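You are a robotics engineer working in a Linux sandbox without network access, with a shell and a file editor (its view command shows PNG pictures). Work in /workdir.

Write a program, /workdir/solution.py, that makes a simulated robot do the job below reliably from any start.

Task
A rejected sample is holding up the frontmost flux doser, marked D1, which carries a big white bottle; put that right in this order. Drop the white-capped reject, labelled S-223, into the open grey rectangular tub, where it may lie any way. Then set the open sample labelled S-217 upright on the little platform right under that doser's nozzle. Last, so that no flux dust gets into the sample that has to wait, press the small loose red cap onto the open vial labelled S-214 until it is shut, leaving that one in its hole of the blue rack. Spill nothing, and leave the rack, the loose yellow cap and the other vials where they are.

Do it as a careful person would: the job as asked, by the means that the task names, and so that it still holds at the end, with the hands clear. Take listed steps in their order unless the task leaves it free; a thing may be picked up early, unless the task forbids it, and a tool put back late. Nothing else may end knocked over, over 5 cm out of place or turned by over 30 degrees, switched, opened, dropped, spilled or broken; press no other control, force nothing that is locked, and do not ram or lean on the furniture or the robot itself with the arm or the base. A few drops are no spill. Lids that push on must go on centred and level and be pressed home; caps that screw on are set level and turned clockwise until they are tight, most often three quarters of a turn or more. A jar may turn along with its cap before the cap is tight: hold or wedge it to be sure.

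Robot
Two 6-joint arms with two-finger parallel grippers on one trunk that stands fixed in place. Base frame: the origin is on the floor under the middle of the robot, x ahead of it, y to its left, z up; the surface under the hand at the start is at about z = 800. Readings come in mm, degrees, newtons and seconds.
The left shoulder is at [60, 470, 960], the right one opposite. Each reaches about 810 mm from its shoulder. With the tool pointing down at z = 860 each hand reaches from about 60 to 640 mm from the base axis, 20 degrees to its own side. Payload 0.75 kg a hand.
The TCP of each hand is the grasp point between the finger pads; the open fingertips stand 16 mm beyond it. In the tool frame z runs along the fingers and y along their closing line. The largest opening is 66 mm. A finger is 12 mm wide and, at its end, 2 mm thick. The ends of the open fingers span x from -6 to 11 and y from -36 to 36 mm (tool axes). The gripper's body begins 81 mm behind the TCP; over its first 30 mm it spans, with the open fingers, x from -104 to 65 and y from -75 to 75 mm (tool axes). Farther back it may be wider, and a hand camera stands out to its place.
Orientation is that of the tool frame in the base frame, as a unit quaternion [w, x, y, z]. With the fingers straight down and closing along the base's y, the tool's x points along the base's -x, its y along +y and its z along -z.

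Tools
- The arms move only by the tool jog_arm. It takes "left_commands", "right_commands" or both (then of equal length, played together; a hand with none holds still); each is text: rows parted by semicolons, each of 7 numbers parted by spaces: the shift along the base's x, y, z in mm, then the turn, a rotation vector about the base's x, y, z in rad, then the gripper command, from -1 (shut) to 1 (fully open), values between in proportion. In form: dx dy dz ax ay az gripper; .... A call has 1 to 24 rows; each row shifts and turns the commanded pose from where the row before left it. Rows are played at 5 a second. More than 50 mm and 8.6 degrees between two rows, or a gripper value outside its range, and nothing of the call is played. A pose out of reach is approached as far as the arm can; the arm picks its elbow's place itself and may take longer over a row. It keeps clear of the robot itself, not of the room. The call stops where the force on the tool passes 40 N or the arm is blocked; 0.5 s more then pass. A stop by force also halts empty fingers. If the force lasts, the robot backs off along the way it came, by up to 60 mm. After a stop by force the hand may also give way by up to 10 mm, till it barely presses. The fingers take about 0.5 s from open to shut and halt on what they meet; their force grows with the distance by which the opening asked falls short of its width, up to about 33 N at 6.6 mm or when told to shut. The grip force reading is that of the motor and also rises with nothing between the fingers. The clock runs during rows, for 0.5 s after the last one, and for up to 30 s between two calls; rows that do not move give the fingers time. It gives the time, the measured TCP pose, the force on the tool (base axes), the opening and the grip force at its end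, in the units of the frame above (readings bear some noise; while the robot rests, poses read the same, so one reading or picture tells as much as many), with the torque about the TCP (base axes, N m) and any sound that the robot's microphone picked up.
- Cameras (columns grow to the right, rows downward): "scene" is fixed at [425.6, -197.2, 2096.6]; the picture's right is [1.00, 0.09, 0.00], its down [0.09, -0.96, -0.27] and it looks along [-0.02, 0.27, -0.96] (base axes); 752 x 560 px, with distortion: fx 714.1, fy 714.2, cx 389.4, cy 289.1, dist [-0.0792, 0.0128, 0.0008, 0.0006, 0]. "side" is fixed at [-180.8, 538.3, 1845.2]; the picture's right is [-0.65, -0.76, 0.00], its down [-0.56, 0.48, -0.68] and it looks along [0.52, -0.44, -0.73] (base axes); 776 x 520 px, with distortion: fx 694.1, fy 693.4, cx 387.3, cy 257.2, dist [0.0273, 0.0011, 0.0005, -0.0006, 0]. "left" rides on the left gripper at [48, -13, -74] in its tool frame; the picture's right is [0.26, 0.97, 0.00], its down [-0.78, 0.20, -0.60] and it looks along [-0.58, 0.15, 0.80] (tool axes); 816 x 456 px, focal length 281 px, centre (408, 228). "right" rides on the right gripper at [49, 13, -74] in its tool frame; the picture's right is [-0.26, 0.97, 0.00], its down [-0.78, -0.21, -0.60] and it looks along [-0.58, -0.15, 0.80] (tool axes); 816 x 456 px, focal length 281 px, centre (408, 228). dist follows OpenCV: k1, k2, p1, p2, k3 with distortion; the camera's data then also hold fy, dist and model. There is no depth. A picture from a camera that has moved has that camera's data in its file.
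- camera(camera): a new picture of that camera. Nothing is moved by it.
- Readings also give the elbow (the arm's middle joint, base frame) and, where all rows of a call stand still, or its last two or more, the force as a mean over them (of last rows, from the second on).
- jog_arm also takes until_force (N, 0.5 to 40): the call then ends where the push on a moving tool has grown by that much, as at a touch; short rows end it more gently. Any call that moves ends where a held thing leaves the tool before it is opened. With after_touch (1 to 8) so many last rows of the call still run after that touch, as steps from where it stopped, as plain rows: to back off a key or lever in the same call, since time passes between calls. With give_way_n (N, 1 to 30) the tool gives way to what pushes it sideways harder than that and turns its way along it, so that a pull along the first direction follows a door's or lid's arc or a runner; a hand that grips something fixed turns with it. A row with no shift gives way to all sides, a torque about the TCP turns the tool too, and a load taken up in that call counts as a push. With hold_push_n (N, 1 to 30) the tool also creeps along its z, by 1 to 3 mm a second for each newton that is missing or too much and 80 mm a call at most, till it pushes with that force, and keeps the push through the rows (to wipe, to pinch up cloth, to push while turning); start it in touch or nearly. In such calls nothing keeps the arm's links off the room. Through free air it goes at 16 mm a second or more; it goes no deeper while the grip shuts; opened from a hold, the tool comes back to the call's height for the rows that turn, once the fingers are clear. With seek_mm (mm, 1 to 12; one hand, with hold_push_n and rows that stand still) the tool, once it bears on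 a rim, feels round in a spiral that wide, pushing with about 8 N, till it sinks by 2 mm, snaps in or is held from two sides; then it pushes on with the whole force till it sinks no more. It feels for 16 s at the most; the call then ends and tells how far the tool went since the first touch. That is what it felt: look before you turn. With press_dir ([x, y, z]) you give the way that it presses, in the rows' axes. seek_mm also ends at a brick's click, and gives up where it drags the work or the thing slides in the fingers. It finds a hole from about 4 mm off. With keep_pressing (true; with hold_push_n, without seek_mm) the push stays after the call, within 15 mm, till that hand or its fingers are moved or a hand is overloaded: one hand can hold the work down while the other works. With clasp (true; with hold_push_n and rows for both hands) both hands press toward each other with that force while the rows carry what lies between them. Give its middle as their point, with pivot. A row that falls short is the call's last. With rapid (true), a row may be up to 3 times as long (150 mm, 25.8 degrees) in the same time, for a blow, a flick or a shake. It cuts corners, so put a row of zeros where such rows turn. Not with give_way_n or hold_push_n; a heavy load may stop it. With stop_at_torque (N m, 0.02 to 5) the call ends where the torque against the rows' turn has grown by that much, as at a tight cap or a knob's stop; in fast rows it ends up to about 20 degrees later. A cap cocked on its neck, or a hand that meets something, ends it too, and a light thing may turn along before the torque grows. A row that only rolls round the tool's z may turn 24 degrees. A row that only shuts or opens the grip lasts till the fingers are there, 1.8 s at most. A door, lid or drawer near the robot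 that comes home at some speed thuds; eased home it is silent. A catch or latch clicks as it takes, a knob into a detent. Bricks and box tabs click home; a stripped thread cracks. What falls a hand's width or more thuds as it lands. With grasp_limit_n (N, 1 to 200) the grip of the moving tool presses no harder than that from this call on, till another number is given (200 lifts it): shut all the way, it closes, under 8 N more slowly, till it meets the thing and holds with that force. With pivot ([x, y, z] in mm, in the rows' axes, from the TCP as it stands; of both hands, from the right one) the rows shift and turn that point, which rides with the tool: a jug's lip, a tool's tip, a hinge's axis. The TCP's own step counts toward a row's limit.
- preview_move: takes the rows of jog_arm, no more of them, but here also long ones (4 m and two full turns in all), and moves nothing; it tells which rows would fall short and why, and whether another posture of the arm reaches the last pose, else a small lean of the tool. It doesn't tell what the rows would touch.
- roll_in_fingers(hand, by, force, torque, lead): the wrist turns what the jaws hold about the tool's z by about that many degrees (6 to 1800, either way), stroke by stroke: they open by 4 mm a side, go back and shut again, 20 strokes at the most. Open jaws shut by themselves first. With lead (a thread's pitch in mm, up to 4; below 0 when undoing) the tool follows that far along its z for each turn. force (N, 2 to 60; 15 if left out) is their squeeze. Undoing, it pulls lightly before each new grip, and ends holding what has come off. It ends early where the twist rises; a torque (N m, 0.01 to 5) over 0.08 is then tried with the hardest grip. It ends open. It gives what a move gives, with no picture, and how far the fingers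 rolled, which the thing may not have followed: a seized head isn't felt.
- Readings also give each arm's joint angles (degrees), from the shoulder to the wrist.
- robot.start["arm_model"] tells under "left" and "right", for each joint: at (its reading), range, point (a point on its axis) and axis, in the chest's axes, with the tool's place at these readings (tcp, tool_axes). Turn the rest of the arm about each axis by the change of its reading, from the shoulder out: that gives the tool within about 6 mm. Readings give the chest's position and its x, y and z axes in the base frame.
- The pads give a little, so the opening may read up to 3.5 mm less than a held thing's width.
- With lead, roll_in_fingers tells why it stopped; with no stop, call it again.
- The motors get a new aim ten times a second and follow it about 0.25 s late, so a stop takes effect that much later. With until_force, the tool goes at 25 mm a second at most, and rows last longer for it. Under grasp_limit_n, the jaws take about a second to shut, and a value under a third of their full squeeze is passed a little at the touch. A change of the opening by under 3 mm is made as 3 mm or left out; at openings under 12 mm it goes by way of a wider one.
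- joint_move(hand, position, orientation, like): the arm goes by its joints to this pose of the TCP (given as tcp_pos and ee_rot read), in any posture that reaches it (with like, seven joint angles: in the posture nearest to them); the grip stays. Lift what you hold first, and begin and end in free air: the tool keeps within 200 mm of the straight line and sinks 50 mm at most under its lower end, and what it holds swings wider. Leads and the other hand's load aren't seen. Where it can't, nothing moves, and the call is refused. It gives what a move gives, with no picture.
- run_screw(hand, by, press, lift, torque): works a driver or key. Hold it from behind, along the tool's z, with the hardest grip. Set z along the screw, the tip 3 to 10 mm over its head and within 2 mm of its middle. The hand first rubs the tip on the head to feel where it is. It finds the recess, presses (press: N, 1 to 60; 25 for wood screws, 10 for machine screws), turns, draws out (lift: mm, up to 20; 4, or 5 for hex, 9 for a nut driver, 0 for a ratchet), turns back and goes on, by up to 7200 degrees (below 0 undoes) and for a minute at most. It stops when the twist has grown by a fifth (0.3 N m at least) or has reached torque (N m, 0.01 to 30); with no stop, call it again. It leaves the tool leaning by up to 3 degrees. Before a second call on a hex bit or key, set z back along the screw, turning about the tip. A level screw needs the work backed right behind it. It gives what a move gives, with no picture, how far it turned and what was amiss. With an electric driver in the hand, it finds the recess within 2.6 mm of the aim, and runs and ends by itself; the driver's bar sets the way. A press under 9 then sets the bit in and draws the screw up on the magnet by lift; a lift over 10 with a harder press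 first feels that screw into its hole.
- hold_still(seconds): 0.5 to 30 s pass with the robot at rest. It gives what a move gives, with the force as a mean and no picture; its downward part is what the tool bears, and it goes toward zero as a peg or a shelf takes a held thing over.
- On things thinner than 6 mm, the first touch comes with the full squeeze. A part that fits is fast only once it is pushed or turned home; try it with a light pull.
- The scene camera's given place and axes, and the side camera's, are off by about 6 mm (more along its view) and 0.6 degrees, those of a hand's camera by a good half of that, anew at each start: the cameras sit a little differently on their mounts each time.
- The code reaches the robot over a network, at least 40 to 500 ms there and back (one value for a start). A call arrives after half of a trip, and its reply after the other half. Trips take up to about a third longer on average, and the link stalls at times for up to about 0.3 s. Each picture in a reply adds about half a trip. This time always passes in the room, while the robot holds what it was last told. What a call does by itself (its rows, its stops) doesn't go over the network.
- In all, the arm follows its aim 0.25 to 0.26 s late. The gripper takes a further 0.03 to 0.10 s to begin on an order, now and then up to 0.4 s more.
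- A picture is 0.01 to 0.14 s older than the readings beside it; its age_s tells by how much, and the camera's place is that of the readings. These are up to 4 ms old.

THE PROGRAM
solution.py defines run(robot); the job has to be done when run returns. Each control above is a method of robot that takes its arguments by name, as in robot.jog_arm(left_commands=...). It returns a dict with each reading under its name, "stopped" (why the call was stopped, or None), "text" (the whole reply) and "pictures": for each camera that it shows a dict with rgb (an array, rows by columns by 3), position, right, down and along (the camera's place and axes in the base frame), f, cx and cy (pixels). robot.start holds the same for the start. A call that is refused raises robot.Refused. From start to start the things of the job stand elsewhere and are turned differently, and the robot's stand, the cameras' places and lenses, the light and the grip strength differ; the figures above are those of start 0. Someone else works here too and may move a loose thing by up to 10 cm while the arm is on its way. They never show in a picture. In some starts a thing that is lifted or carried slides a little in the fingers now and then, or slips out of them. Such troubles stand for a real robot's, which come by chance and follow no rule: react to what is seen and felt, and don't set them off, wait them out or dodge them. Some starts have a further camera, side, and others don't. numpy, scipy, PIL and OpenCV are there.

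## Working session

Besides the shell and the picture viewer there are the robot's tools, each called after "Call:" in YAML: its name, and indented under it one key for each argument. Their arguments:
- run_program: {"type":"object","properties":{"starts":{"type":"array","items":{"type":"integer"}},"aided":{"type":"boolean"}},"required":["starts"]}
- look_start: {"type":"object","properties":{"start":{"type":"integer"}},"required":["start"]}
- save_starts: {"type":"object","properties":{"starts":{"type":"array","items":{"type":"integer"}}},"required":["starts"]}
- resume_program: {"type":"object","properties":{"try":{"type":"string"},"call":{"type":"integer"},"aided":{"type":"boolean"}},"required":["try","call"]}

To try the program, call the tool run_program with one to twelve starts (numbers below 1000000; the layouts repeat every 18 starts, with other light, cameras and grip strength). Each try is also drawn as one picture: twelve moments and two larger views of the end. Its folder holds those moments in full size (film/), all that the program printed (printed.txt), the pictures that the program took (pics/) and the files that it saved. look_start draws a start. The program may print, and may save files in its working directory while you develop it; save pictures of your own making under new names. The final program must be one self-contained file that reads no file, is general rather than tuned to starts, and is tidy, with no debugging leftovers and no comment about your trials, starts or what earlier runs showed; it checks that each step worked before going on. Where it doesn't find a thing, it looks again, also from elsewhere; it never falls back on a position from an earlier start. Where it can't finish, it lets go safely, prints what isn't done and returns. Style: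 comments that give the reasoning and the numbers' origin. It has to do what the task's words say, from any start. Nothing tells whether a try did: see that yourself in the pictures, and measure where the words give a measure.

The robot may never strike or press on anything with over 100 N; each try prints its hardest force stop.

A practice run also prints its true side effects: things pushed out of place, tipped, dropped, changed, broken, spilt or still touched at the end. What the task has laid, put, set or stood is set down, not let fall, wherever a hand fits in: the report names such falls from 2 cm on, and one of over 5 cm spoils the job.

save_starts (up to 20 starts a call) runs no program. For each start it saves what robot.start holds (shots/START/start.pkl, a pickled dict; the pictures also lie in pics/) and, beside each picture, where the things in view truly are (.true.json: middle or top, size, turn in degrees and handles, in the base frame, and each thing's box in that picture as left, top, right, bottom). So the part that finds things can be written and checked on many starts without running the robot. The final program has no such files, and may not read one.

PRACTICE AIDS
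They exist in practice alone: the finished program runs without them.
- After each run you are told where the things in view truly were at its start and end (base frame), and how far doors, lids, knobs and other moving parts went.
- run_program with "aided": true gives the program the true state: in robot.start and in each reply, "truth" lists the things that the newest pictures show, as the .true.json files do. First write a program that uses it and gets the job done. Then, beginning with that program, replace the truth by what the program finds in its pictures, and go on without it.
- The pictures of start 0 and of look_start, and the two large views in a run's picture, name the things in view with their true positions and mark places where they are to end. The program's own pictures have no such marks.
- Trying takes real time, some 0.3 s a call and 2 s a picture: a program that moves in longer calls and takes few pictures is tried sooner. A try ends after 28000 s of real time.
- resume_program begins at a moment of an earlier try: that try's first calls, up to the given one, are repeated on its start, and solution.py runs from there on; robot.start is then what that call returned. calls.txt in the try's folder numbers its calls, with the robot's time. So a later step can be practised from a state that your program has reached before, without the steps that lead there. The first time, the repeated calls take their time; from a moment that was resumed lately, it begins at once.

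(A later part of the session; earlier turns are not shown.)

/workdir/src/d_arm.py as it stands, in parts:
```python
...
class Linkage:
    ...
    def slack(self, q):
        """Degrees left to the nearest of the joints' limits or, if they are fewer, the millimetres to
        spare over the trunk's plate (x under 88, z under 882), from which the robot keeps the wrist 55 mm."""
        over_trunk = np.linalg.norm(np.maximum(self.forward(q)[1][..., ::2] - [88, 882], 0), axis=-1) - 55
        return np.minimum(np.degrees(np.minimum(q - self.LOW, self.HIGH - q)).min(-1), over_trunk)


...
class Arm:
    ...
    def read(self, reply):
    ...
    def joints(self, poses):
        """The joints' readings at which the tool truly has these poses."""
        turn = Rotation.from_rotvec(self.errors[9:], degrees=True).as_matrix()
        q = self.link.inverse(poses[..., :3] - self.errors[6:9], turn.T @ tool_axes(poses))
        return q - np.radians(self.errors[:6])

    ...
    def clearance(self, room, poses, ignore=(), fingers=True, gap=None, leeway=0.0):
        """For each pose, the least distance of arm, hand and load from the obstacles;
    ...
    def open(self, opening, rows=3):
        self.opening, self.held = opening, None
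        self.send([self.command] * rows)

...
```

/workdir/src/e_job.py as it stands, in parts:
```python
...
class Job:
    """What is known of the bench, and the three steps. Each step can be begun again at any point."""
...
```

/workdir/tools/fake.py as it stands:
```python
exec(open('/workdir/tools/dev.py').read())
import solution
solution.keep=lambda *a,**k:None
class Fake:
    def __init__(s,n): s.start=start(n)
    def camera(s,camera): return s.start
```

View /workdir/runs/048_start330000/film.png

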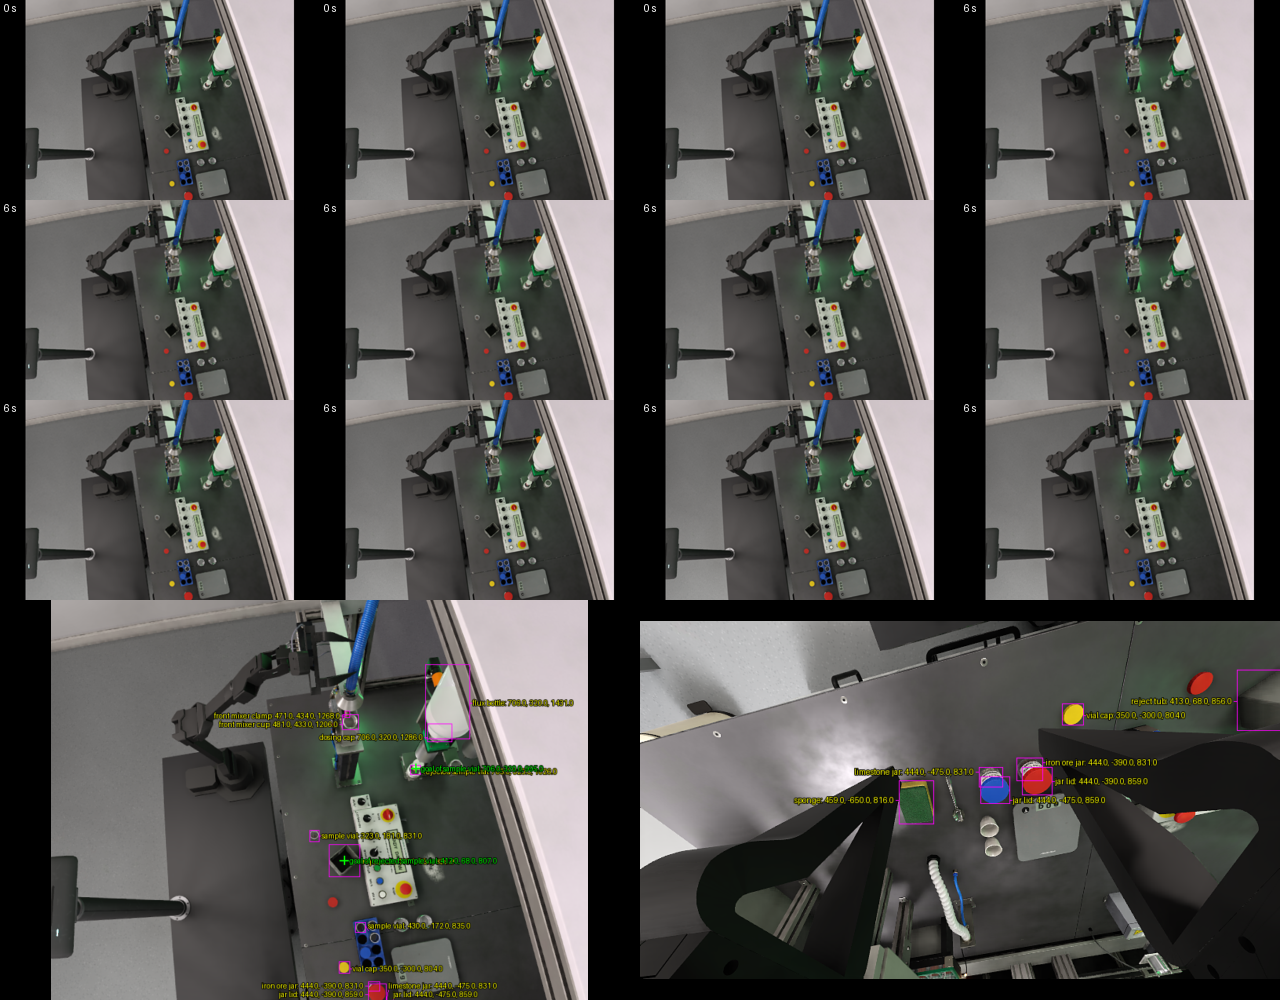

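Call:
save_starts:
  starts: [330000]

```text
shots/330000: start.pkl, pics/000_scene.true.json, pics/000_right.true.json, pics/000_left.true.json, pics/000_side.true.json
```

```bash
cd /workdir && grep -n "FIXED_BOXES" -A28 src/c_find.py | head -60; cat tools/evalscene.py; ls shots | wc -l
```

```text
13:FIXED_BOXES = {
14-    "panel": (-222, -56, -428, -70, 800, 853),
15-    "reset box": (-222, -150, -72, -15, 800, 853),
16-    "knobs": (-205, -72, -412, -22, 800, 884),
17-    "mixer foot": (-262, -160, 45, 175, 800, 811),
18-    "mixer column": (-262, -182, 66, 160, 800, 1100),
19-    "mixer plate": (-267, -178, 55, 170, 1090, 1108),
20-    "mixer head": (-272, -192, 69, 150, 1108, 1260),
21-    "mixer clamp": (-285, -192, 125, 235, 1108, 1290),
22-    "dust hood": (-275, -178, 80, 470, 1290, 1700),
23-    "jars": (-176, -116, -825, -680, 800, 866),
24-    "doser column": (30, 190, 40, 130, 800, 1500),
25-    "platform": (-29, 25, -28, 75, 975, 1012),
26-    "barrel": (-22, 22, -22, 22, 1132, 1235),  # it is round: three boxes make up its section
27-    "barrel front": (-29, 29, -12, 12, 1132, 1235),
28-    "barrel side": (-12, 12, -29, 29, 1132, 1235),
29-    "doser block": (-38, 38, -38, 60, 1232, 1300),
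30-    "bottle": (-75, 75, -75, 75, 1300, 1650),
31-    "second doser": (75, 160, -40, 75, 975, 1650),
32-    "hood": (-70, 1200, -1500, 600, 1480, 1900),
33-}
34-COLOURED = 0.28  # a colour's layer stays under 0.15 on grey things, and is over 0.4 on things of that colour
35-# The hand has to pass these by a few millimetres; the pitch of its grasp sees to that.
36-DOSER_PARTS = ("platform", "barrel", "barrel front", "barrel side", "doser block", "bottle")
37-
38-
39-class Machine:
40-    """Where the machine stands in the robot's frame."""
41-
--
56:        for x0, x1, y0, y1, bottom, _ in FIXED_BOXES.values():
57-            if bottom == BENCH_Z:
58-                free &= (x < x0 - margin) | (x > x1 + margin) | (y < y0 - margin) | (y > y1 + margin)
59-        return free
60-
61-    def bench_places(self, step, height, margin):
62-        """A grid of places at this height over the free bench."""
63-        places = self.to_world(grid(np.arange(-520, -40, step), np.arange(-850, 150, step), [BENCH_Z + height]))
64-        return places[self.free_bench(places, margin)]
65-
66-    def adopt(self, picture):
67-        """Correct a camera's place by the panel, if it shows, so that all cameras agree."""
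68-        seen = find_machine(picture)
69-        if seen:
70-            picture.pos = self.to_world(seen.to_own(picture.pos))
71-            picture.axes = self.turn @ seen.turn.T @ picture.axes
72-        return picture
73-
74-
75-def find_machine(picture):
76-    """Lay the pattern of the panel's coloured marks over the picture's coloured patches."""
77-    seen = [[p for p, d in picture.blobs(colour, COLOURED, z) if 0.7 * size < d < 1.35 * size]
78-            for colour, _, _, z, size in PANEL_MARKS]
79-    model = np.array([complex(x, y) for _, x, y, _, _ in PANEL_MARKS])
80-    marks = [(k, complex(p[0], p[1])) for k, patches in enumerate(seen) for p in patches]
81-    best = []
82-    for i, a in marks:
83-        for j, b in marks:
84-            wanted = model[j] - model[i]
exec(open('/workdir/tools/fake.py').read())
solution.note=lambda *a:None
ns=sorted(int(os.path.basename(d)) for d in glob.glob('/workdir/shots/*'))
def cam(n,c): return Picture(start(n)['pictures'][c])
def tr(n,name): return [np.array(t['centre']) for t in truth(n) if t['name']==name]
120
```

```bash
mkdir -p /tmp/w && cd /tmp/w && cat > s1.py <<'EOF'
exec(open('/workdir/tools/evalscene.py').read())
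np.set_printoptions(precision=1,suppress=True,linewidth=200)
rows=[]
for n in ns:
    j=Job(Fake(n)); a=j.left
    if j.machine is None: print(n,'no machine'); continue
    out=[]
    for a in (j.left,j.right):
        p=a.here
        lee=max(1-a.link.slack(a.joints(p)),0)
        c=a.clearance(j.room,np.array([p]),leeway=lee)[0]
        out.append((p,c,lee,a.mounts))
    rows.append((n,out))
rows.sort(key=lambda r:r[1][0][1])
for n,o in rows[:14]: print(n,n%18,o[0][0],'%.0f %.1f'%o[0][1:3],'mount',o[0][3])
print('right'); rows.sort(key=lambda r:r[1][1][1])
for n,o in rows[:4]: print(n,n%18,o[1][0],'%.0f %.1f'%o[1][1:3])
P=np.array([o[0][0] for n,o in rows]); print(P.min(0),P.max(0))
P=np.array([o[1][0] for n,o in rows]); print(P.min(0),P.max(0))
M=np.array([m for n,o in rows for k in (0,1) for m in o[k][3]]); print(M.mean(0),M.std(0),np.abs(M).max(0),len(M))
EOF
python3 s1.py; cd /workdir; python3 -c "
from PIL import Image
a=Image.open('shots/330000/pics/000_side.png');b=Image.open('shots/330000/pics/000_left.png');c=Image.open('shots/330000/pics/000_scene.png')
o=Image.new('RGB',(a.width+c.width,max(a.height,c.height)+b.height));o.paste(a,(0,0));o.paste(c,(a.width,0));o.paste(b,(0,max(a.height,c.height)));o.save('view/a.png')"
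```

```text
330000 6 [ 471.5  456.6 1464.7   -1.9   -0.3] -41 0.0 mount [array([-8.8,  2.4,  8.9])]
2002 4 [ 300.3  470.2 1158.2   -0.1   90.3] 3 0.0 mount [array([-1. , -1.9,  1.7])]
32 14 [ 300.7  469.8 1158.1    0.1   90.3] 3 0.0 mount [array([ 1.1, -1.1, -5.2])]
2005 7 [ 300.2  470.2 1158.2    0.    90.2] 4 0.0 mount [array([-2.5,  2.8,  3.3])]
48 12 [ 300.4  470.1 1158.4    0.1   90.3] 5 0.0 mount []
3029 5 [ 300.3  470.1 1158.4    0.    90.3] 6 0.0 mount [array([ 0. , -3.8,  4.5])]
42 6 [ 300.7  470.1 1158.9   -0.1   90.1] 6 0.0 mount [array([-6.8,  0. ,  3.7])]
994 4 [ 300.2  470.  1158.3   -0.1   90.3] 7 0.0 mount [array([ 3.5, -2.3, -8.1])]
35 17 [ 300.9  470.2 1158.1   -0.    90.3] 7 0.0 mount []
25 7 [ 300.2  470.4 1158.3    0.    90.3] 7 0.0 mount [array([ 1.6, -0.5, -0.1])]
39 3 [ 300.3  469.9 1158.     0.1   90.5] 8 0.0 mount [array([-2. ,  4.2,  0.7])]
44 8 [ 300.7  469.6 1157.7    0.1   90.5] 9 0.0 mount [array([-5.9, -0.6,  3. ])]
12 12 [ 300.2  469.9 1158.6    0.1   90.3] 10 0.0 mount [array([ 0.4, -0.7,  3. ])]
51 15 [ 300.4  470.2 1158.2    0.1   90.3] 10 0.0 mount [array([-5.4, -0.7,  2.8])]
right
330000 6 [ 300.8 -470.2 1158.6   -0.2   90.3] 68 0.0
2002 4 [ 300.9 -187.7 1209.2    0.    90.5] 68 4.7
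32 14 [ 291.8 -201.5 1210.     0.    90.2] 68 2.7
2005 7 [ 300.7 -188.8 1209.7    0.    90.3] 68 4.6
[ 179.4  285.2 1157.5   -1.9   -0.3] [ 471.5  713.2 1464.7    0.3   91.1]
[ 249.7 -470.8 1157.9   -0.2   90.2] [ 301.3 -146.1 1210.4    0.2   90.5]
[-0.3  0.1 -0.1] [3.  2.4 3.6] [ 8.8  5.9 10. ] 213
```

View /workdir/view/a.png

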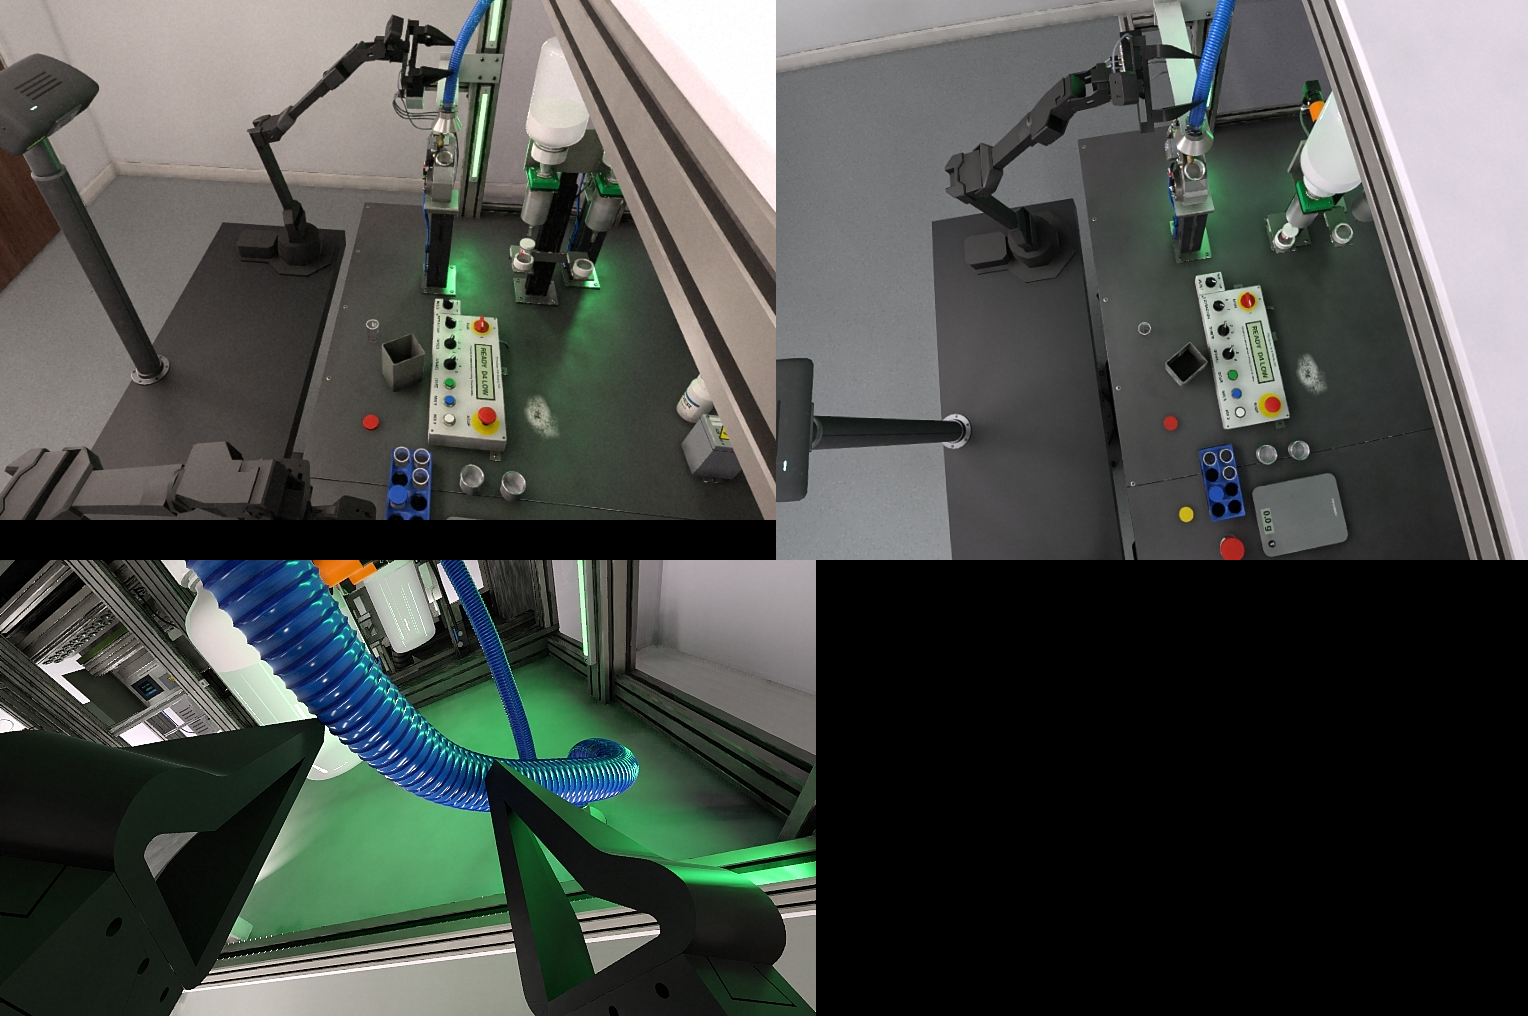

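```bash
cd /workdir && cat > /tmp/w/capstat.py <<'EOF'
import glob,re,sys
import numpy as np
np.set_printoptions(precision=1,suppress=True,linewidth=200)
def vec(s): return np.array([float(x) for x in s.split()])
for pre in sys.argv[1:]:
  for d in sorted(glob.glob('/workdir/runs/%s_*'%pre)):
    try: L=open(d+'/notes.txt').read().splitlines()
    except: continue
    cur={}
    for l in L:
        V=[vec(x) for x in re.findall(r'\[([-\d\. ]+)\]',l) if x.strip()]
        if 'cap in hand' in l: cur={'prior':V[0],'meas':V[1],'s':[]}
        elif 'sight S-214' in l and cur: cur['s'].append(V[0])
        elif ' gauge ' in l and 'top' in l and cur: cur['g']=V[0]; cur['gs']=l.split()[2]; cur['lean']=l.split()[-1]
        elif '   held' in l and cur: cur['held']=V[0]; cur['pitch']=l.split()[-1]
        elif ' down [' in l and 'set' not in l and cur: cur['down']=V[0]
        elif 'cap lies' in l and 'AGAIN' not in l and cur:
            print(d.split('start')[1].rjust(6),'L%-2d'%(int(d.split('start')[1])%18),cur['prior'][::2],cur['meas'][::2],'g',cur.get('gs'),cur.get('g'),cur.get('lean'),'h',cur.get('held',np.zeros(3))[::2],'s2',cur['s'][-1],'dn',cur['down'],'lies',l.split()[3],V[0]); cur={}
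EOF
python3 /tmp/w/capstat.py 042 047 048
```

```text
310000 L4  [ 3.  10.8] [ 4.5 10.4] g 0.79 [-0.5 -1.6  1.8] -0.02 h [ 4.8 10.6] s2 [-0.3 -0.5  0.3] dn [ 0.3 -1.1  0.7] lies 0.94 [-0.3 -0.   0.6]
311001 L15 [ 3.3 10.9] [ 3.9 10.7] g 0.83 [0.6 0.8 0.3] 1.97 h [ 4.4 11.1] s2 [ 0.1  0.2 -0.4] dn [-0.2 -0.5  0.1] lies 0.92 [-0.6 -0.   0.9]
312002 L8  [ 3.4 10.8] [ 3.2 10.9] g 0.81 [ 1.   0.4 -0.8] 1.58 h [ 3.6 11. ] s2 [ 0.  -0.5  0.4] dn [ 0.3  0.6 -0.2] lies 0.96 [-0.   0.7  0.6]
314004 L12 [ 1.9 11.3] [ 2.8 11.6] g 0.79 [ 0.1  0.4 -0.6] 0.79 h [ 2.7 11.5] s2 [-0.  -0.3  0.9] dn [ 0.3 -0.1 -1.2] lies 0.96 [ 0.4 -0.1  0.1]
315005 L5  [ 2.6 11.2] [ 4.  11.2] g 0.89 [-0.1  0.1  0.3] 1.56 h [ 4.1 11.2] s2 [-0.2  0.1  0.3] dn [-0.4 -0.8 -0.6] lies 0.92 [-0.3  0.2  0.2]
316006 L16 [ 2.5 10.8] [ 2.5 11.6] g 0.83 [ 0.4  0.2 -0.7] 1.64 h [ 2.5 11.5] s2 [-0.   0.3  0. ] dn [0.3 0.2 0.7] lies 0.96 [-0.9  1.2  0.8]
317007 L9  [ 2.2 11.6] [ 2.7 11.8] g 0.88 [-0.1 -0.8  1.7] -0.00 h [ 3.2 12.1] s2 [0.4 0.1 0. ] dn [ 0.1 -0.6  0.2] lies 0.88 [-0.6  0.4  0.4]
318008 L2  [ 5.7 13.2] [ 7.2 14. ] g 0.93 [ 0.1 -0.3  0.5] -0.44 h [ 7.4 14.1] s2 [-0.5 -0.2  0.5] dn [ 0.1 -0.1  0.6] lies 0.92 [ 0.6  0.3 -0.4]
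319010 L14 [ 2.6 11. ] [ 3.  11.2] g 0.81 [ 0.5 -0.5  1. ] -0.07 h [ 3.7 11.6] s2 [-0.7 -0.5  0.7] dn [-0.3  0.   1. ] lies 0.88 [-0.7  0.2  0.4]
320010 L6  [ 3.1 11. ] [ 3.1 12.1] g 0.87 [ 0.7  0.1 -0.8] 1.44 h [ 3.3 12.1] s2 [-0.  -0.1  0.1] dn [-0.8 -0.4 -1.1] lies 0.71 [-3.2 -2.5  4.5]
321011 L17 [ 2.7 11.1] [ 2.1 11.3] g 0.85 [ 0.   0.6 -0.4] 1.82 h [ 2.  11.2] s2 [-0.3  0.1 -0. ] dn [-0.9  0.7 -0.1] lies 0.96 [-0.4  0.4  1. ]
 18003 L3  [ 2.9 10.6] [ 3.4 10.7] g 0.80 [-0.  -0.9  1.8] 0.08 h [ 3.9 11.5] s2 [-0.  -0.2 -0.5] dn [ 0.6 -0.9  0.4] lies 0.94 [-0.9  0.2  1. ]
201009 L3  [ 3.8 12.1] [ 4.8 12.4] g 0.78 [-0.5 -0.5  3.2] -0.29 h [ 5.3 13.6] s2 [ 0.3  0.1 -0.8] dn [0.2 0.5 0.4] lies 0.94 [-0.9  0.1  1.6]
202019 L5  [ 2.7 10.7] [ 2.4 11.3] g 0.95 [ 0.5 -0.1  0. ] 0.42 h [ 2.7 11.7] s2 [-0.2 -0.2  0.2] dn [ 0.6 -0.2  0.7] lies 0.94 [0.6 0.  0.5]
206041 L13 [ 3.  10.9] [ 3.3 10.9] g 0.86 [-0.2 -0.3  1.2] -0.85 h [ 3.5 11.3] s2 [-0.2 -0.1  0.4] dn [-0.5 -0.6 -1.3] lies 0.96 [-1.2 -0.6  0.8]
208059 L15 [ 2.2 11. ] [ 2.7 10.8] g 0.90 [-0.9 -0.2  1. ] 1.22 h [ 2.4 10.6] s2 [-0.   0.   0.5] dn [ 0.8 -0.6 -0.6] lies 0.98 [ 0.6 -0.1  0.7]
313005 L3  [ 4.5 11.8] [ 4.8 11.4] g 0.81 [1.3 1.1 4.7] 0.31 h [ 6.4 15.4] s2 [-0.3 -0.   0.7] dn [ 0.1 -0.8 -1.5] lies 0.92 [-0.4 -0.   1. ]
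331001 L17 [ 4.1 10.3] [ 6.4 10.5] g 0.85 [0.4 0.5 4. ] 0.80 h [ 7.6 12.9] s2 [-0.1 -0.  -0.2] dn [-0.4 -0.5 -1.2] lies 0.96 [-1.1 -0.2  0.9]
332002 L10 [ 3.8 11.4] [ 4.7 11.7] g 0.90 [0.3 0.4 0.2] 0.84 h [ 4.9 12.1] s2 [-0.1  0.2  0. ] dn [-0.3 -0.  -0.2] lies 0.96 [-0.8  0.3  0.3]
333003 L3  [ 3.6 10.8] [ 2.8 11.2] g 0.81 [ 0.3  0.9 -0.1] 1.65 h [ 2.9 11.5] s2 [ 0.6  0.4 -1. ] dn [0.3 1.1 0.5] lies 0.57 [-2.1 -0.4  3.8]
334004 L14 [ 1.8 11.9] [ 2.6 12. ] g 0.79 [-0.   0.9  0.6] 1.42 h [ 2.6 12.4] s2 [-0.3 -0.  -0. ] dn [-0.3 -0.8  0.1] lies 0.94 [-0.2  0.3  0.4]
335005 L7  [ 2.9 10.8] [ 2.7 11.1] g 0.85 [-0.2  0.6  1.6] -0.40 h [ 2.9 11.9] s2 [-0.1  0.4 -0.7] dn [ 0.3 -0.4 -0.2] lies 0.98 [-0.4 -0.1  1.6]
336006 L0  [ 4.1 11.2] [ 4.2 11.7] g 0.84 [-0.5 -0.1  2.8] 0.47 h [ 4.6 12.8] s2 [-0.3 -0.4  0.1] dn [-0.8  0.4 -1.7] lies 0.85 [-0.5  0.6 -0.6]
337007 L11 [ 3.2 11.1] [ 4.  12.1] g 0.92 [0.3 0.1 0. ] 1.67 h [ 4.2 12.3] s2 [ 0.2 -0.1  0.3] dn [ 0.4 -0.5 -0.6] lies 1.00 [0.  0.4 0.3]
338008 L4  [ 4.3 10.6] [ 3.4 10.8] g 0.86 [ 0.2 -0.6  0.9] -0.70 h [ 3.8 11.3] s2 [-0.2  0.2  0.4] dn [0.5 1.  0.8] lies 0.96 [-0.3  0.4  0.6]
339009 L15 [ 2.2 10.8] [ 2.6 11.6] g 0.85 [-0.4 -0.8  2.1] -0.57 h [ 3.  12.3] s2 [-0.1  0.4 -0.3] dn [-0.1  1.  -0.4] lies 0.92 [-0.2  0.   0.7]
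340010 L8  [ 3. 12.] [ 4.  11.3] g 0.83 [ 1.  -0.4  0.3] 1.89 h [ 4.7 12.2] s2 [ 0.  -0.4  0.7] dn [ 0.8  0.3 -0. ] lies 0.98 [0.1 0.1 0.6]
341011 L1  [ 5.8 10.4] [ 6.8 10.6] g 0.81 [-0.2 -1.1  3. ] -1.08 h [ 7.5 11.8] s2 [-0.2 -0.2  0.5] dn [-0.7  0.9  0.2] lies 0.77 [-3.  -0.6  5.2]
```

```bash
cd /workdir && cat > solution.py <<'EOF'
import numpy as np
def show(tag, r):
    T=[t for t in r.get('truth') or [] if t['name'] in ('vial cap','sample vial') and 825<t['centre'][2]<885]
    tcp=np.array(r['right_tcp_pos'])
    T=[t for t in T if np.hypot(*(np.array(t['centre'])-tcp)[:2])<40]
    print(tag, r['right_tcp_pos'], r['right_finger_gap'], [(t['name'],t['centre'],t['tilt']) for t in T])
def run(robot):
    show('before', robot.camera(camera='right'))
    robot.jog_arm(right_commands=";".join(["0 0 0 0 0 0 0.333"]*4))
    show('open', robot.camera(camera='right'))
    robot.jog_arm(right_commands=";".join(["0 0 5 0 0 0 0.333"]*4))
    show('up', robot.camera(camera='right'))
EOF
for r in 042_start320010 048_start333003 048_start341011; do echo $r; grep -E " down \[|cap lies" runs/$r/notes.txt | head -4; t=$(grep -E "cap lies" runs/$r/notes.txt | head -1 | awk '{print $1}'); awk -v t=$t '{print}' runs/$r/calls.txt | cut -c1-60 | grep -E "\b($((t-7))|$((t-6))|$((t-5))|$((t-4))|$((t-3))|$((t-2))|$((t-1))|$t)\.[0-9]+ s" ; done; head -3 runs/048_start341011/calls.txt | cut -c1-150
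```

```text
042_start320010
173  down [-0.8 -0.4 -1.1]  
178   cap lies 0.71 [-3.2 -2.5  4.5] 
187 AGAIN the cap lies askew 50.40 35.60
218  down [-0.7  1.   1. ]  
79 171.3 s jog_arm
80 173.3 s jog_arm
81 175.8 s jog_arm
82 178.1 s jog_arm
83 178.2 s camera
048_start333003
191  down [0.3 1.1 0.5]  
195   cap lies 0.57 [-2.1 -0.4  3.8] 
204 AGAIN the cap lies askew 49.60 35.40
249  down [-0.4  0.1 -0.5]  
87 188.9 s jog_arm
88 190.9 s jog_arm
89 192.3 s jog_arm
90 194.7 s jog_arm
91 194.8 s camera
048_start341011
 83 set down [387.4 344.4 846.    0.   75.5]
238  down [-0.7  0.9  0.2]  
242   cap lies 0.77 [-3.  -0.6  5.2] 
253 AGAIN the cap lies askew 50.20 35.50
102 235.9 s jog_arm
103 238.1 s jog_arm
104 239.8 s jog_arm
105 242.4 s jog_arm
106 242.7 s camera
1 1.3 s joint_move
2 2.3 s joint_move
3 5.3 s jog_arm
```

Call:
resume_program:
  try: "042_start320010"
  call: 80
  aided: true

```text
start 320010: the program crashed; ended at 173 s after 1 calls; force stops 0; side effects: sample/cap is still touched; picture: runs/050_start320010/film.png
truly, at the start (base frame, mm): rejected sample vial middle [706.0, 320.0, 1026.0], turned -90.0 degrees; reject tub middle [413.0, 68.0, 856.0], turned 31.0 degrees; sample vial middle [323.0, 181.0, 831.0], turned 127.0 degrees; first doser stand top [706.0, 320.0, 995.0], turned -90.0 degrees; sample vial middle [430.0, -172.0, 835.0], turned -90.0 degrees; front mixer cup middle [481.0, 433.0, 1206.0], turned to 0.0 degrees (shut 0.0, open 360.0); front mixer clamp middle [471.0, 434.0, 1268.0], turned to 0.0 degrees (shut 0.0, open 155.0); front clamp shoe middle [471.0, 453.0, 1273.0], slid to -0.0 (shut 0.0, open 4.0); jar lid middle [444.0, -475.0, 859.0], turned -90.0 degrees; jar lid middle [444.0, -390.0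, 859.0], turned -90.0 degrees; limestone jar middle [444.0, -475.0, 831.0], turned -90.0 degrees; iron ore jar middle [444.0, -390.0, 831.0], turned -90.0 degrees; vial cap middle [430.0, -256.0, 865.0], turned -90.0 degrees; vial cap middle [350.0, -300.0, 804.0], turned -90.0 degrees; dosed sample vial middle [430.0, -256.0, 835.0], turned -90.0 degrees; sample spoon middle [479.0, -565.0, 807.0], turned 0.0 degrees
truly, at the end (base frame, mm): rejected sample vial middle [411.0, 72.0, 835.0], turned 176.0 degrees; reject tub middle [413.0, 68.0, 856.0], turned 31.0 degrees; sample vial middle [704.0, 319.0, 1026.0], turned 117.0 degrees; first doser stand top [706.0, 320.0, 995.0], turned -90.0 degrees; sample vial middle [430.0, -172.0, 835.0], turned -90.0 degrees; vial cap middle [429.0, -173.0, 870.0], turned -57.0 degrees; blank vial middle [472.0, -172.0, 835.0], turned -90.0 degrees; blank vial middle [472.0, -214.0, 835.0], turned -90.0 degrees; vial cap middle [430.0, -256.0, 865.0], turned -90.0 degrees; small vial rack middle [451.0, -235.0, 821.0], turned -90.0 degrees; dosed sample vial middle [430.0, -256.0, 835.0], turned -90.0 degrees; rear mixer button middle [529.0, -74.0, 856.0], slid to -0.0 (shut 0.0, open 4.0); steel sample cup middle [579.0, -190.0, 820.0], turned -90.0 degrees; vial cap middle [350.0, -300.0, 804.0], turned -90.0 degrees; front mixer button middle [529.0, -26.0, 856.0], slid to -0.0 (shut 0.0, open 4.0); emergency stop button middle [610.0, -70.0, 874.0], slid to 0.0 (shut 0.0, open 8.0)
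truly, parts that move: front mixer cup turns from 0 (shut) to 360 (open) degrees: 0 at the start, 0 to 0 on the way, 0 at the end; front mixer clamp turns from 0 (shut) to 155 (open) degrees: 0 at the start, 0 to 0 on the way, 0 at the end; front clamp shoe slides from 0 (shut) to 4 (open) mm: -0 at the start, -0 to -0 on the way, -0 at the end; reset switch turns from 0 (shut) to 60 (open) degrees: 60 at the start, 60 to 60 on the way, 60 at the end; main switch turns from 0 (shut) to 90 (open) degrees: 90 at the start, 90 to 90 on the way, 90 at the end; extraction switch turns from 0 (shut) to 60 (open) degrees: 60 at the start, 60 to 60 on the way, 60 at the end; doser dial turns from 0 (shut) to 135 (open) degrees: 0 at the start, 0 to 0 on the way, 0 at the end; grams dial turns from 0 (shut) to 100 (open) degrees: 0 at the start, 0 to 0 on the way, 0 at the end
Traceback (most recent call last):
  File "solution.py", line 8, in run
    show('before', robot.camera(camera='right'))
    ~~~~^^^^^^^^^^^^^^^^^^^^^^^^^^^^^^^^^^^^^^^^
  File "solution.py", line 4, in show
    tcp=np.array(r['right_tcp_pos'])
                 ~^^^^^^^^^^^^^^^^^
KeyError: 'right_tcp_pos'
```

Call:
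resume_program:
  try: "048_start333003"
  call: 88
  aided: true

```text
start 333003: the program crashed; ended at 191 s after 1 calls; force stops 0; side effects: sample/cap is still touched; picture: runs/051_start333003/film.png
truly, at the start (base frame, mm): rejected sample vial middle [706.0, 220.0, 1026.0], turned -90.0 degrees; reject tub middle [350.0, -71.0, 856.0], turned -57.0 degrees; sample vial middle [401.0, 72.0, 831.0], turned -36.0 degrees; first doser stand top [706.0, 220.0, 995.0], turned -90.0 degrees; sample vial middle [546.0, -272.0, 835.0], turned -90.0 degrees; front mixer cup middle [482.0, 333.0, 1206.0], turned to 0.0 degrees (shut 0.0, open 360.0); front mixer clamp middle [471.0, 334.0, 1268.0], turned to 0.0 degrees (shut 0.0, open 155.0); vial cap middle [350.0, -170.0, 804.0], turned -90.0 degrees; rear mixer button middle [529.0, -174.0, 856.0], slid to -0.0 (shut 0.0, open 4.0); front mixer button middle [529.0, -126.0, 856.0], slid to -0.0 (shut 0.0, open 4.0); dose button middle [529.0, -78.0, 856.0], slid to -0.0 (shut 0.0, open 4.0)
truly, at the end (base frame, mm): rejected sample vial middle [351.0, -69.0, 835.0], turned 161.0 degrees; reject tub middle [350.0, -71.0, 856.0], turned -57.0 degrees; sample vial middle [704.0, 218.0, 1026.0], turned 5.0 degrees; first doser stand top [706.0, 220.0, 995.0], turned -90.0 degrees; sample vial middle [546.0, -272.0, 835.0], turned -90.0 degrees; vial cap middle [547.0, -271.0, 871.0], turned -135.0 degrees; blank vial middle [588.0, -272.0, 835.0], turned -90.0 degrees; blank vial middle [588.0, -314.0, 835.0], turned -90.0 degrees; vial cap middle [546.0, -356.0, 865.0], turned -90.0 degrees; small vial rack middle [567.0, -335.0, 821.0], turned -90.0 degrees; dosed sample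 vial middle [546.0, -356.0, 835.0], turned -90.0 degrees; rear mixer button middle [529.0, -174.0, 856.0], slid to -0.0 (shut 0.0, open 4.0); emergency stop button middle [610.0, -170.0, 874.0], slid to 0.0 (shut 0.0, open 8.0); front mixer button middle [529.0, -126.0, 856.0], slid to -0.0 (shut 0.0, open 4.0); steel sample cup middle [695.0, -290.0, 820.0], turned -90.0 degrees; dose button middle [529.0, -78.0, 856.0], slid to -0.0 (shut 0.0, open 4.0)
truly, parts that move: front mixer cup turns from 0 (shut) to 360 (open) degrees: 0 at the start, 0 to 0 on the way, 0 at the end; front mixer clamp turns from 0 (shut) to 155 (open) degrees: 0 at the start, 0 to 0 on the way, 0 at the end; rear mixer button slides from 0 (shut) to 4 (open) mm: -0 at the start, -0 to -0 on the way, -0 at the end; front mixer button slides from 0 (shut) to 4 (open) mm: -0 at the start, -0 to -0 on the way, -0 at the end; dose button slides from 0 (shut) to 4 (open) mm: -0 at the start, -0 to -0 on the way, -0 at the end; main switch turns from 0 (shut) to 90 (open) degrees: 90 at the start, 90 to 90 on the way, 90 at the end; reset switch turns from 0 (shut) to 60 (open) degrees: 60 at the start, 60 to 60 on the way, 60 at the end; extraction switch turns from 0 (shut) to 60 (open) degrees: 60 at the start, 60 to 60 on the way, 60 at the end
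Traceback (most recent call last):
  File "solution.py", line 8, in run
    show('before', robot.camera(camera='right'))
    ~~~~^^^^^^^^^^^^^^^^^^^^^^^^^^^^^^^^^^^^^^^^
  File "solution.py", line 4, in show
    tcp=np.array(r['right_tcp_pos'])
                 ~^^^^^^^^^^^^^^^^^
KeyError: 'right_tcp_pos'
```

Call:
resume_program:
  try: "048_start341011"
  call: 103
  aided: true

```text
start 341011: the program crashed; ended at 239 s after 1 calls; force stops 0; side effects: sample/cap is still touched; picture: runs/052_start341011/film.png
truly, at the start (base frame, mm): rejected sample vial middle [706.0, 420.0, 1026.0], turned -90.0 degrees; reject tub middle [363.0, 189.0, 856.0], turned -55.0 degrees; sample vial middle [464.0, 293.0, 831.0], turned 20.0 degrees; first doser stand top [706.0, 420.0, 995.0], turned -90.0 degrees; sample vial middle [562.0, -72.0, 835.0], turned -90.0 degrees; front clamp shoe middle [471.0, 553.0, 1273.0], slid to -0.0 (shut 0.0, open 4.0); front mixer clamp middle [471.0, 534.0, 1268.0], turned to 0.0 degrees (shut 0.0, open 155.0); front mixer cup middle [481.0, 533.0, 1206.0], turned to 0.0 degrees (shut 0.0, open 360.0); jar lid middle [576.0, -375.0, 859.0], turned -90.0 degrees; limestone jar middle [576.0, -375.0, 831.0], turned -90.0 degrees; jar lid middle [576.0, -290.0, 859.0], turned -90.0 degrees; vial cap middle [350.0, -200.0, 804.0], turned -90.0 degrees
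truly, at the end (base frame, mm): rejected sample vial middle [372.0, 190.0, 835.0], turned -119.0 degrees; reject tub middle [363.0, 189.0, 856.0], turned -55.0 degrees; sample vial middle [706.0, 421.0, 1026.0], turned 123.0 degrees; first doser stand top [706.0, 420.0, 995.0], turned -90.0 degrees; sample vial middle [562.0, -72.0, 835.0], turned -90.0 degrees; vial cap middle [560.0, -72.0, 870.0], turned -108.0 degrees; blank vial middle [604.0, -72.0, 835.0], turned -90.0 degrees; blank vial middle [604.0, -114.0, 835.0], turned -90.0 degrees; vial cap middle [562.0, -156.0, 865.0], turned -90.0 degrees; small vial rack middle [583.0, -135.0, 821.0], turned -90.0 degrees; dosed sample vial middle [562.0, -156.0, 835.0], turned -90.0 degrees; rear mixer button middle [529.0, 26.0, 856.0], slid to -0.0 (shut 0.0, open 4.0); emergency stop button middle [610.0, 30.0, 874.0], slid to 0.0 (shut 0.0, open 8.0); front mixer button middle [529.0, 74.0, 856.0], slid to -0.0 (shut 0.0, open 4.0); steel sample cup middle [711.0, -90.0, 820.0], turned -90.0 degrees; dose button middle [529.0, 122.0, 856.0], slid to -0.0 (shut 0.0, open 4.0)
truly, parts that move: front clamp shoe slides from 0 (shut) to 4 (open) mm: -0 at the start, -0 to -0 on the way, -0 at the end; front mixer clamp turns from 0 (shut) to 155 (open) degrees: 0 at the start, 0 to 0 on the way, 0 at the end; front mixer cup turns from 0 (shut) to 360 (open) degrees: 0 at the start, 0 to 0 on the way, 0 at the end; reset switch turns from 0 (shut) to 60 (open) degrees: 60 at the start, 60 to 60 on the way, 60 at the end; main switch turns from 0 (shut) to 90 (open) degrees: 90 at the start, 90 to 90 on the way, 90 at the end; extraction switch turns from 0 (shut) to 60 (open) degrees: 60 at the start, 60 to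 60 on the way, 60 at the end; doser dial turns from 0 (shut) to 135 (open) degrees: 0 at the start, 0 to 0 on the way, 0 at the end; grams dial turns from 0 (shut) to 100 (open) degrees: 0 at the start, 0 to 0 on the way, 0 at the end
Traceback (most recent call last):
  File "solution.py", line 8, in run
    show('before', robot.camera(camera='right'))
    ~~~~^^^^^^^^^^^^^^^^^^^^^^^^^^^^^^^^^^^^^^^^
  File "solution.py", line 4, in show
    tcp=np.array(r['right_tcp_pos'])
                 ~^^^^^^^^^^^^^^^^^
KeyError: 'right_tcp_pos'
```

```bash
cd /workdir && cat > solution.py <<'EOF'
import numpy as np
def show(tag, robot, r):
    c=robot.camera(camera='right')
    T=[t for t in c.get('truth') or [] if t['name'] in ('vial cap','sample vial') and 825<t['centre'][2]<885]
    tcp=np.array(r['right_tcp_pos'])
    T=[t for t in T if np.hypot(*(np.array(t['centre'])-tcp)[:2])<36]
    print(tag, r['right_tcp_pos'], r['right_finger_gap'], r['right_wrist_force'], [(t['name'],t['centre'],t['tilt']) for t in T])
def run(robot):
    show('before', robot, robot.start)
    for k in range(4):
        show('down', robot, robot.jog_arm(right_commands="0 0 -1.2 0 0 0 -1;0 0 0 0 0 0 -1"))
    show('open', robot, robot.jog_arm(right_commands=";".join(["0 0 0 0 0 0 0.333"]*4)))
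    show('up', robot, robot.jog_arm(right_commands=";".join(["0 0 5 0 0 0 0.333"]*4)))
EOF
```

```text
(no output)
```

Call:
resume_program:
  try: "048_start341011"
  call: 103
  aided: true

```text
start 341011: the program ran to its end; ended at 249 s after 13 calls; force stops 0; side effects: none; picture: runs/053_start341011/film.png
truly, at the start (base frame, mm): rejected sample vial middle [706.0, 420.0, 1026.0], turned -90.0 degrees; reject tub middle [363.0, 189.0, 856.0], turned -55.0 degrees; sample vial middle [464.0, 293.0, 831.0], turned 20.0 degrees; first doser stand top [706.0, 420.0, 995.0], turned -90.0 degrees; sample vial middle [562.0, -72.0, 835.0], turned -90.0 degrees; front clamp shoe middle [471.0, 553.0, 1273.0], slid to -0.0 (shut 0.0, open 4.0); front mixer clamp middle [471.0, 534.0, 1268.0], turned to 0.0 degrees (shut 0.0, open 155.0); front mixer cup middle [481.0, 533.0, 1206.0], turned to 0.0 degrees (shut 0.0, open 360.0); jar lid middle [576.0, -375.0, 859.0], turned -90.0 degrees; limestone jar middle [576.0, -375.0, 831.0], turned -90.0 degrees; jar lid middle [576.0, -290.0, 859.0], turned -90.0 degrees; vial cap middle [350.0, -200.0, 804.0], turned -90.0 degrees
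truly, at the end (base frame, mm): rejected sample vial middle [372.0, 190.0, 835.0], turned -119.0 degrees; reject tub middle [363.0, 189.0, 856.0], turned -55.0 degrees; sample vial middle [706.0, 421.0, 1026.0], turned 123.0 degrees; first doser stand top [706.0, 420.0, 995.0], turned -90.0 degrees; sample vial middle [562.0, -71.0, 835.0], turned -90.0 degrees; vial cap middle [562.0, -71.0, 866.0], turned -103.0 degrees; blank vial middle [604.0, -72.0, 835.0], turned -90.0 degrees; blank vial middle [604.0, -114.0, 835.0], turned -90.0 degrees; vial cap middle [562.0, -156.0, 865.0], turned -90.0 degrees; small vial rack middle [583.0, -135.0, 821.0], turned -90.0 degrees; dosed sample vial middle [562.0, -156.0, 835.0], turned -90.0 degrees; rear mixer button middle [529.0, 26.0, 856.0], slid to -0.0 (shut 0.0, open 4.0); emergency stop button middle [610.0, 30.0, 874.0], slid to 0.0 (shut 0.0, open 8.0); front mixer button middle [529.0, 74.0, 856.0], slid to -0.0 (shut 0.0, open 4.0); steel sample cup middle [711.0, -90.0, 820.0], turned -90.0 degrees; dose button middle [529.0, 122.0, 856.0], slid to -0.0 (shut 0.0, open 4.0)
truly, parts that move: front clamp shoe slides from 0 (shut) to 4 (open) mm: -0 at the start, -0 to -0 on the way, -0 at the end; front mixer clamp turns from 0 (shut) to 155 (open) degrees: 0 at the start, 0 to 0 on the way, 0 at the end; front mixer cup turns from 0 (shut) to 360 (open) degrees: 0 at the start, 0 to 0 on the way, 0 at the end; rear mixer button slides from 0 (shut) to 4 (open) mm: -0 at the start, -0 to -0 on the way, -0 at the end; emergency stop button slides from 0 (shut) to 8 (open) mm: 0 at the start, 0 to 0 on the way, 0 at the end; front mixer button slides from 0 (shut) to 4 (open) mm: -0 at the start, -0 to -0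 on the way, -0 at the end; dose button slides from 0 (shut) to 4 (open) mm: -0 at the start, -0 to -0 on the way, -0 at the end
before [559.3, -62.6, 888.0] 35.2 [5.9, 4.6, 6.8] [('sample vial', [562.0, -72.0, 835.0], 0), ('vial cap', [560.0, -72.0, 870.0], 1)]
down [559.4, -62.4, 887.8] 35.2 [-2.6, -3.2, 5.5] [('sample vial', [562.0, -72.0, 835.0], 1), ('vial cap', [560.0, -72.0, 870.0], 1)]
down [559.9, -61.6, 887.7] 35.2 [11.5, 8.6, 9.6] [('sample vial', [562.0, -71.0, 835.0], 1), ('vial cap', [561.0, -71.0, 870.0], 1)]
down [560.2, -61.3, 887.6] 35.2 [14.1, 10.6, 10.7] [('sample vial', [562.0, -71.0, 835.0], 2), ('vial cap', [561.0, -71.0, 870.0], 1)]
down [560.3, -61.1, 887.6] 35.2 [7.3, 5.4, 9.5] [('sample vial', [562.0, -71.0, 835.0], 2), ('vial cap', [561.0, -71.0, 870.0], 1)]
open [559.2, -61.6, 882.9] 44.2 [-3.8, -4.1, 2.6] [('sample vial', [562.0, -71.0, 835.0], 0), ('vial cap', [562.0, -71.0, 866.0], 0)]
up [556.0, -64.1, 886.6] 44.2 [-15.1, -13.0, -6.1] [('sample vial', [562.0, -71.0, 835.0], 0), ('vial cap', [562.0, -71.0, 866.0], 0)]
```

Call:
resume_program:
  try: "048_start333003"
  call: 88
  aided: true

```text
start 333003: the program ran to its end; ended at 199 s after 13 calls; force stops 0; side effects: none; picture: runs/054_start333003/film.png
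truly, at the start (base frame, mm): rejected sample vial middle [706.0, 220.0, 1026.0], turned -90.0 degrees; reject tub middle [350.0, -71.0, 856.0], turned -57.0 degrees; sample vial middle [401.0, 72.0, 831.0], turned -36.0 degrees; first doser stand top [706.0, 220.0, 995.0], turned -90.0 degrees; sample vial middle [546.0, -272.0, 835.0], turned -90.0 degrees; front mixer cup middle [482.0, 333.0, 1206.0], turned to 0.0 degrees (shut 0.0, open 360.0); front mixer clamp middle [471.0, 334.0, 1268.0], turned to 0.0 degrees (shut 0.0, open 155.0); vial cap middle [350.0, -170.0, 804.0], turned -90.0 degrees; rear mixer button middle [529.0, -174.0, 856.0], slid to -0.0 (shut 0.0, open 4.0); front mixer button middle [529.0, -126.0, 856.0], slid to -0.0 (shut 0.0, open 4.0); dose button middle [529.0, -78.0, 856.0], slid to -0.0 (shut 0.0, open 4.0)
truly, at the end (base frame, mm): rejected sample vial middle [351.0, -69.0, 835.0], turned 161.0 degrees; reject tub middle [350.0, -71.0, 856.0], turned -57.0 degrees; sample vial middle [704.0, 218.0, 1026.0], turned 5.0 degrees; first doser stand top [706.0, 220.0, 995.0], turned -90.0 degrees; sample vial middle [548.0, -271.0, 835.0], turned -90.0 degrees; vial cap middle [548.0, -271.0, 866.0], turned -137.0 degrees; blank vial middle [588.0, -272.0, 835.0], turned -90.0 degrees; blank vial middle [588.0, -314.0, 835.0], turned -90.0 degrees; vial cap middle [546.0, -356.0, 865.0], turned -90.0 degrees; small vial rack middle [567.0, -335.0, 821.0], turned -90.0 degrees; dosed sample vial middle [546.0, -356.0, 835.0], turned -90.0 degrees; rear mixer button middle [529.0, -174.0, 856.0], slid to -0.0 (shut 0.0, open 4.0); emergency stop button middle [610.0, -170.0, 874.0], slid to 0.0 (shut 0.0, open 8.0); front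 mixer button middle [529.0, -126.0, 856.0], slid to -0.0 (shut 0.0, open 4.0); steel sample cup middle [695.0, -290.0, 820.0], turned -90.0 degrees; dose button middle [529.0, -78.0, 856.0], slid to -0.0 (shut 0.0, open 4.0)
truly, parts that move: front mixer cup turns from 0 (shut) to 360 (open) degrees: 0 at the start, 0 to 0 on the way, 0 at the end; front mixer clamp turns from 0 (shut) to 155 (open) degrees: 0 at the start, 0 to 0 on the way, 0 at the end; rear mixer button slides from 0 (shut) to 4 (open) mm: -0 at the start, -0 to -0 on the way, -0 at the end; front mixer button slides from 0 (shut) to 4 (open) mm: -0 at the start, -0 to -0 on the way, -0 at the end; dose button slides from 0 (shut) to 4 (open) mm: -0 at the start, -0 to -0 on the way, -0 at the end; emergency stop button slides from 0 (shut) to 8 (open) mm: 0 at the start, 0 to 0 on the way, 0 at the end
before [543.6, -270.3, 882.3] 35.4 [3.1, 1.0, 5.8] [('sample vial', [546.0, -272.0, 835.0], 0), ('vial cap', [547.0, -271.0, 871.0], 1)]
down [544.1, -270.3, 881.9] 35.4 [1.4, 1.0, 8.0] [('sample vial', [546.0, -272.0, 835.0], 0), ('vial cap', [547.0, -271.0, 870.0], 1)]
down [544.4, -270.4, 881.8] 35.4 [6.0, 1.3, 8.0] [('sample vial', [547.0, -272.0, 835.0], 1), ('vial cap', [547.0, -271.0, 870.0], 1)]
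down [544.6, -270.2, 881.4] 35.4 [7.4, 1.8, 9.7] [('sample vial', [547.0, -272.0, 835.0], 1), ('vial cap', [548.0, -271.0, 870.0], 1)]
down [544.9, -270.0, 881.4] 35.4 [3.0, 0.8, 10.4] [('sample vial', [547.0, -271.0, 835.0], 1), ('vial cap', [548.0, -271.0, 870.0], 1)]
open [544.1, -271.3, 876.2] 44.4 [-2.9, -1.1, 3.3] [('sample vial', [548.0, -271.0, 835.0], 0), ('vial cap', [548.0, -271.0, 866.0], 0)]
up [538.4, -273.3, 876.4] 44.4 [-2.9, -1.2, -6.8] [('sample vial', [548.0, -271.0, 835.0], 0), ('vial cap', [548.0, -271.0, 866.0], 0)]
```

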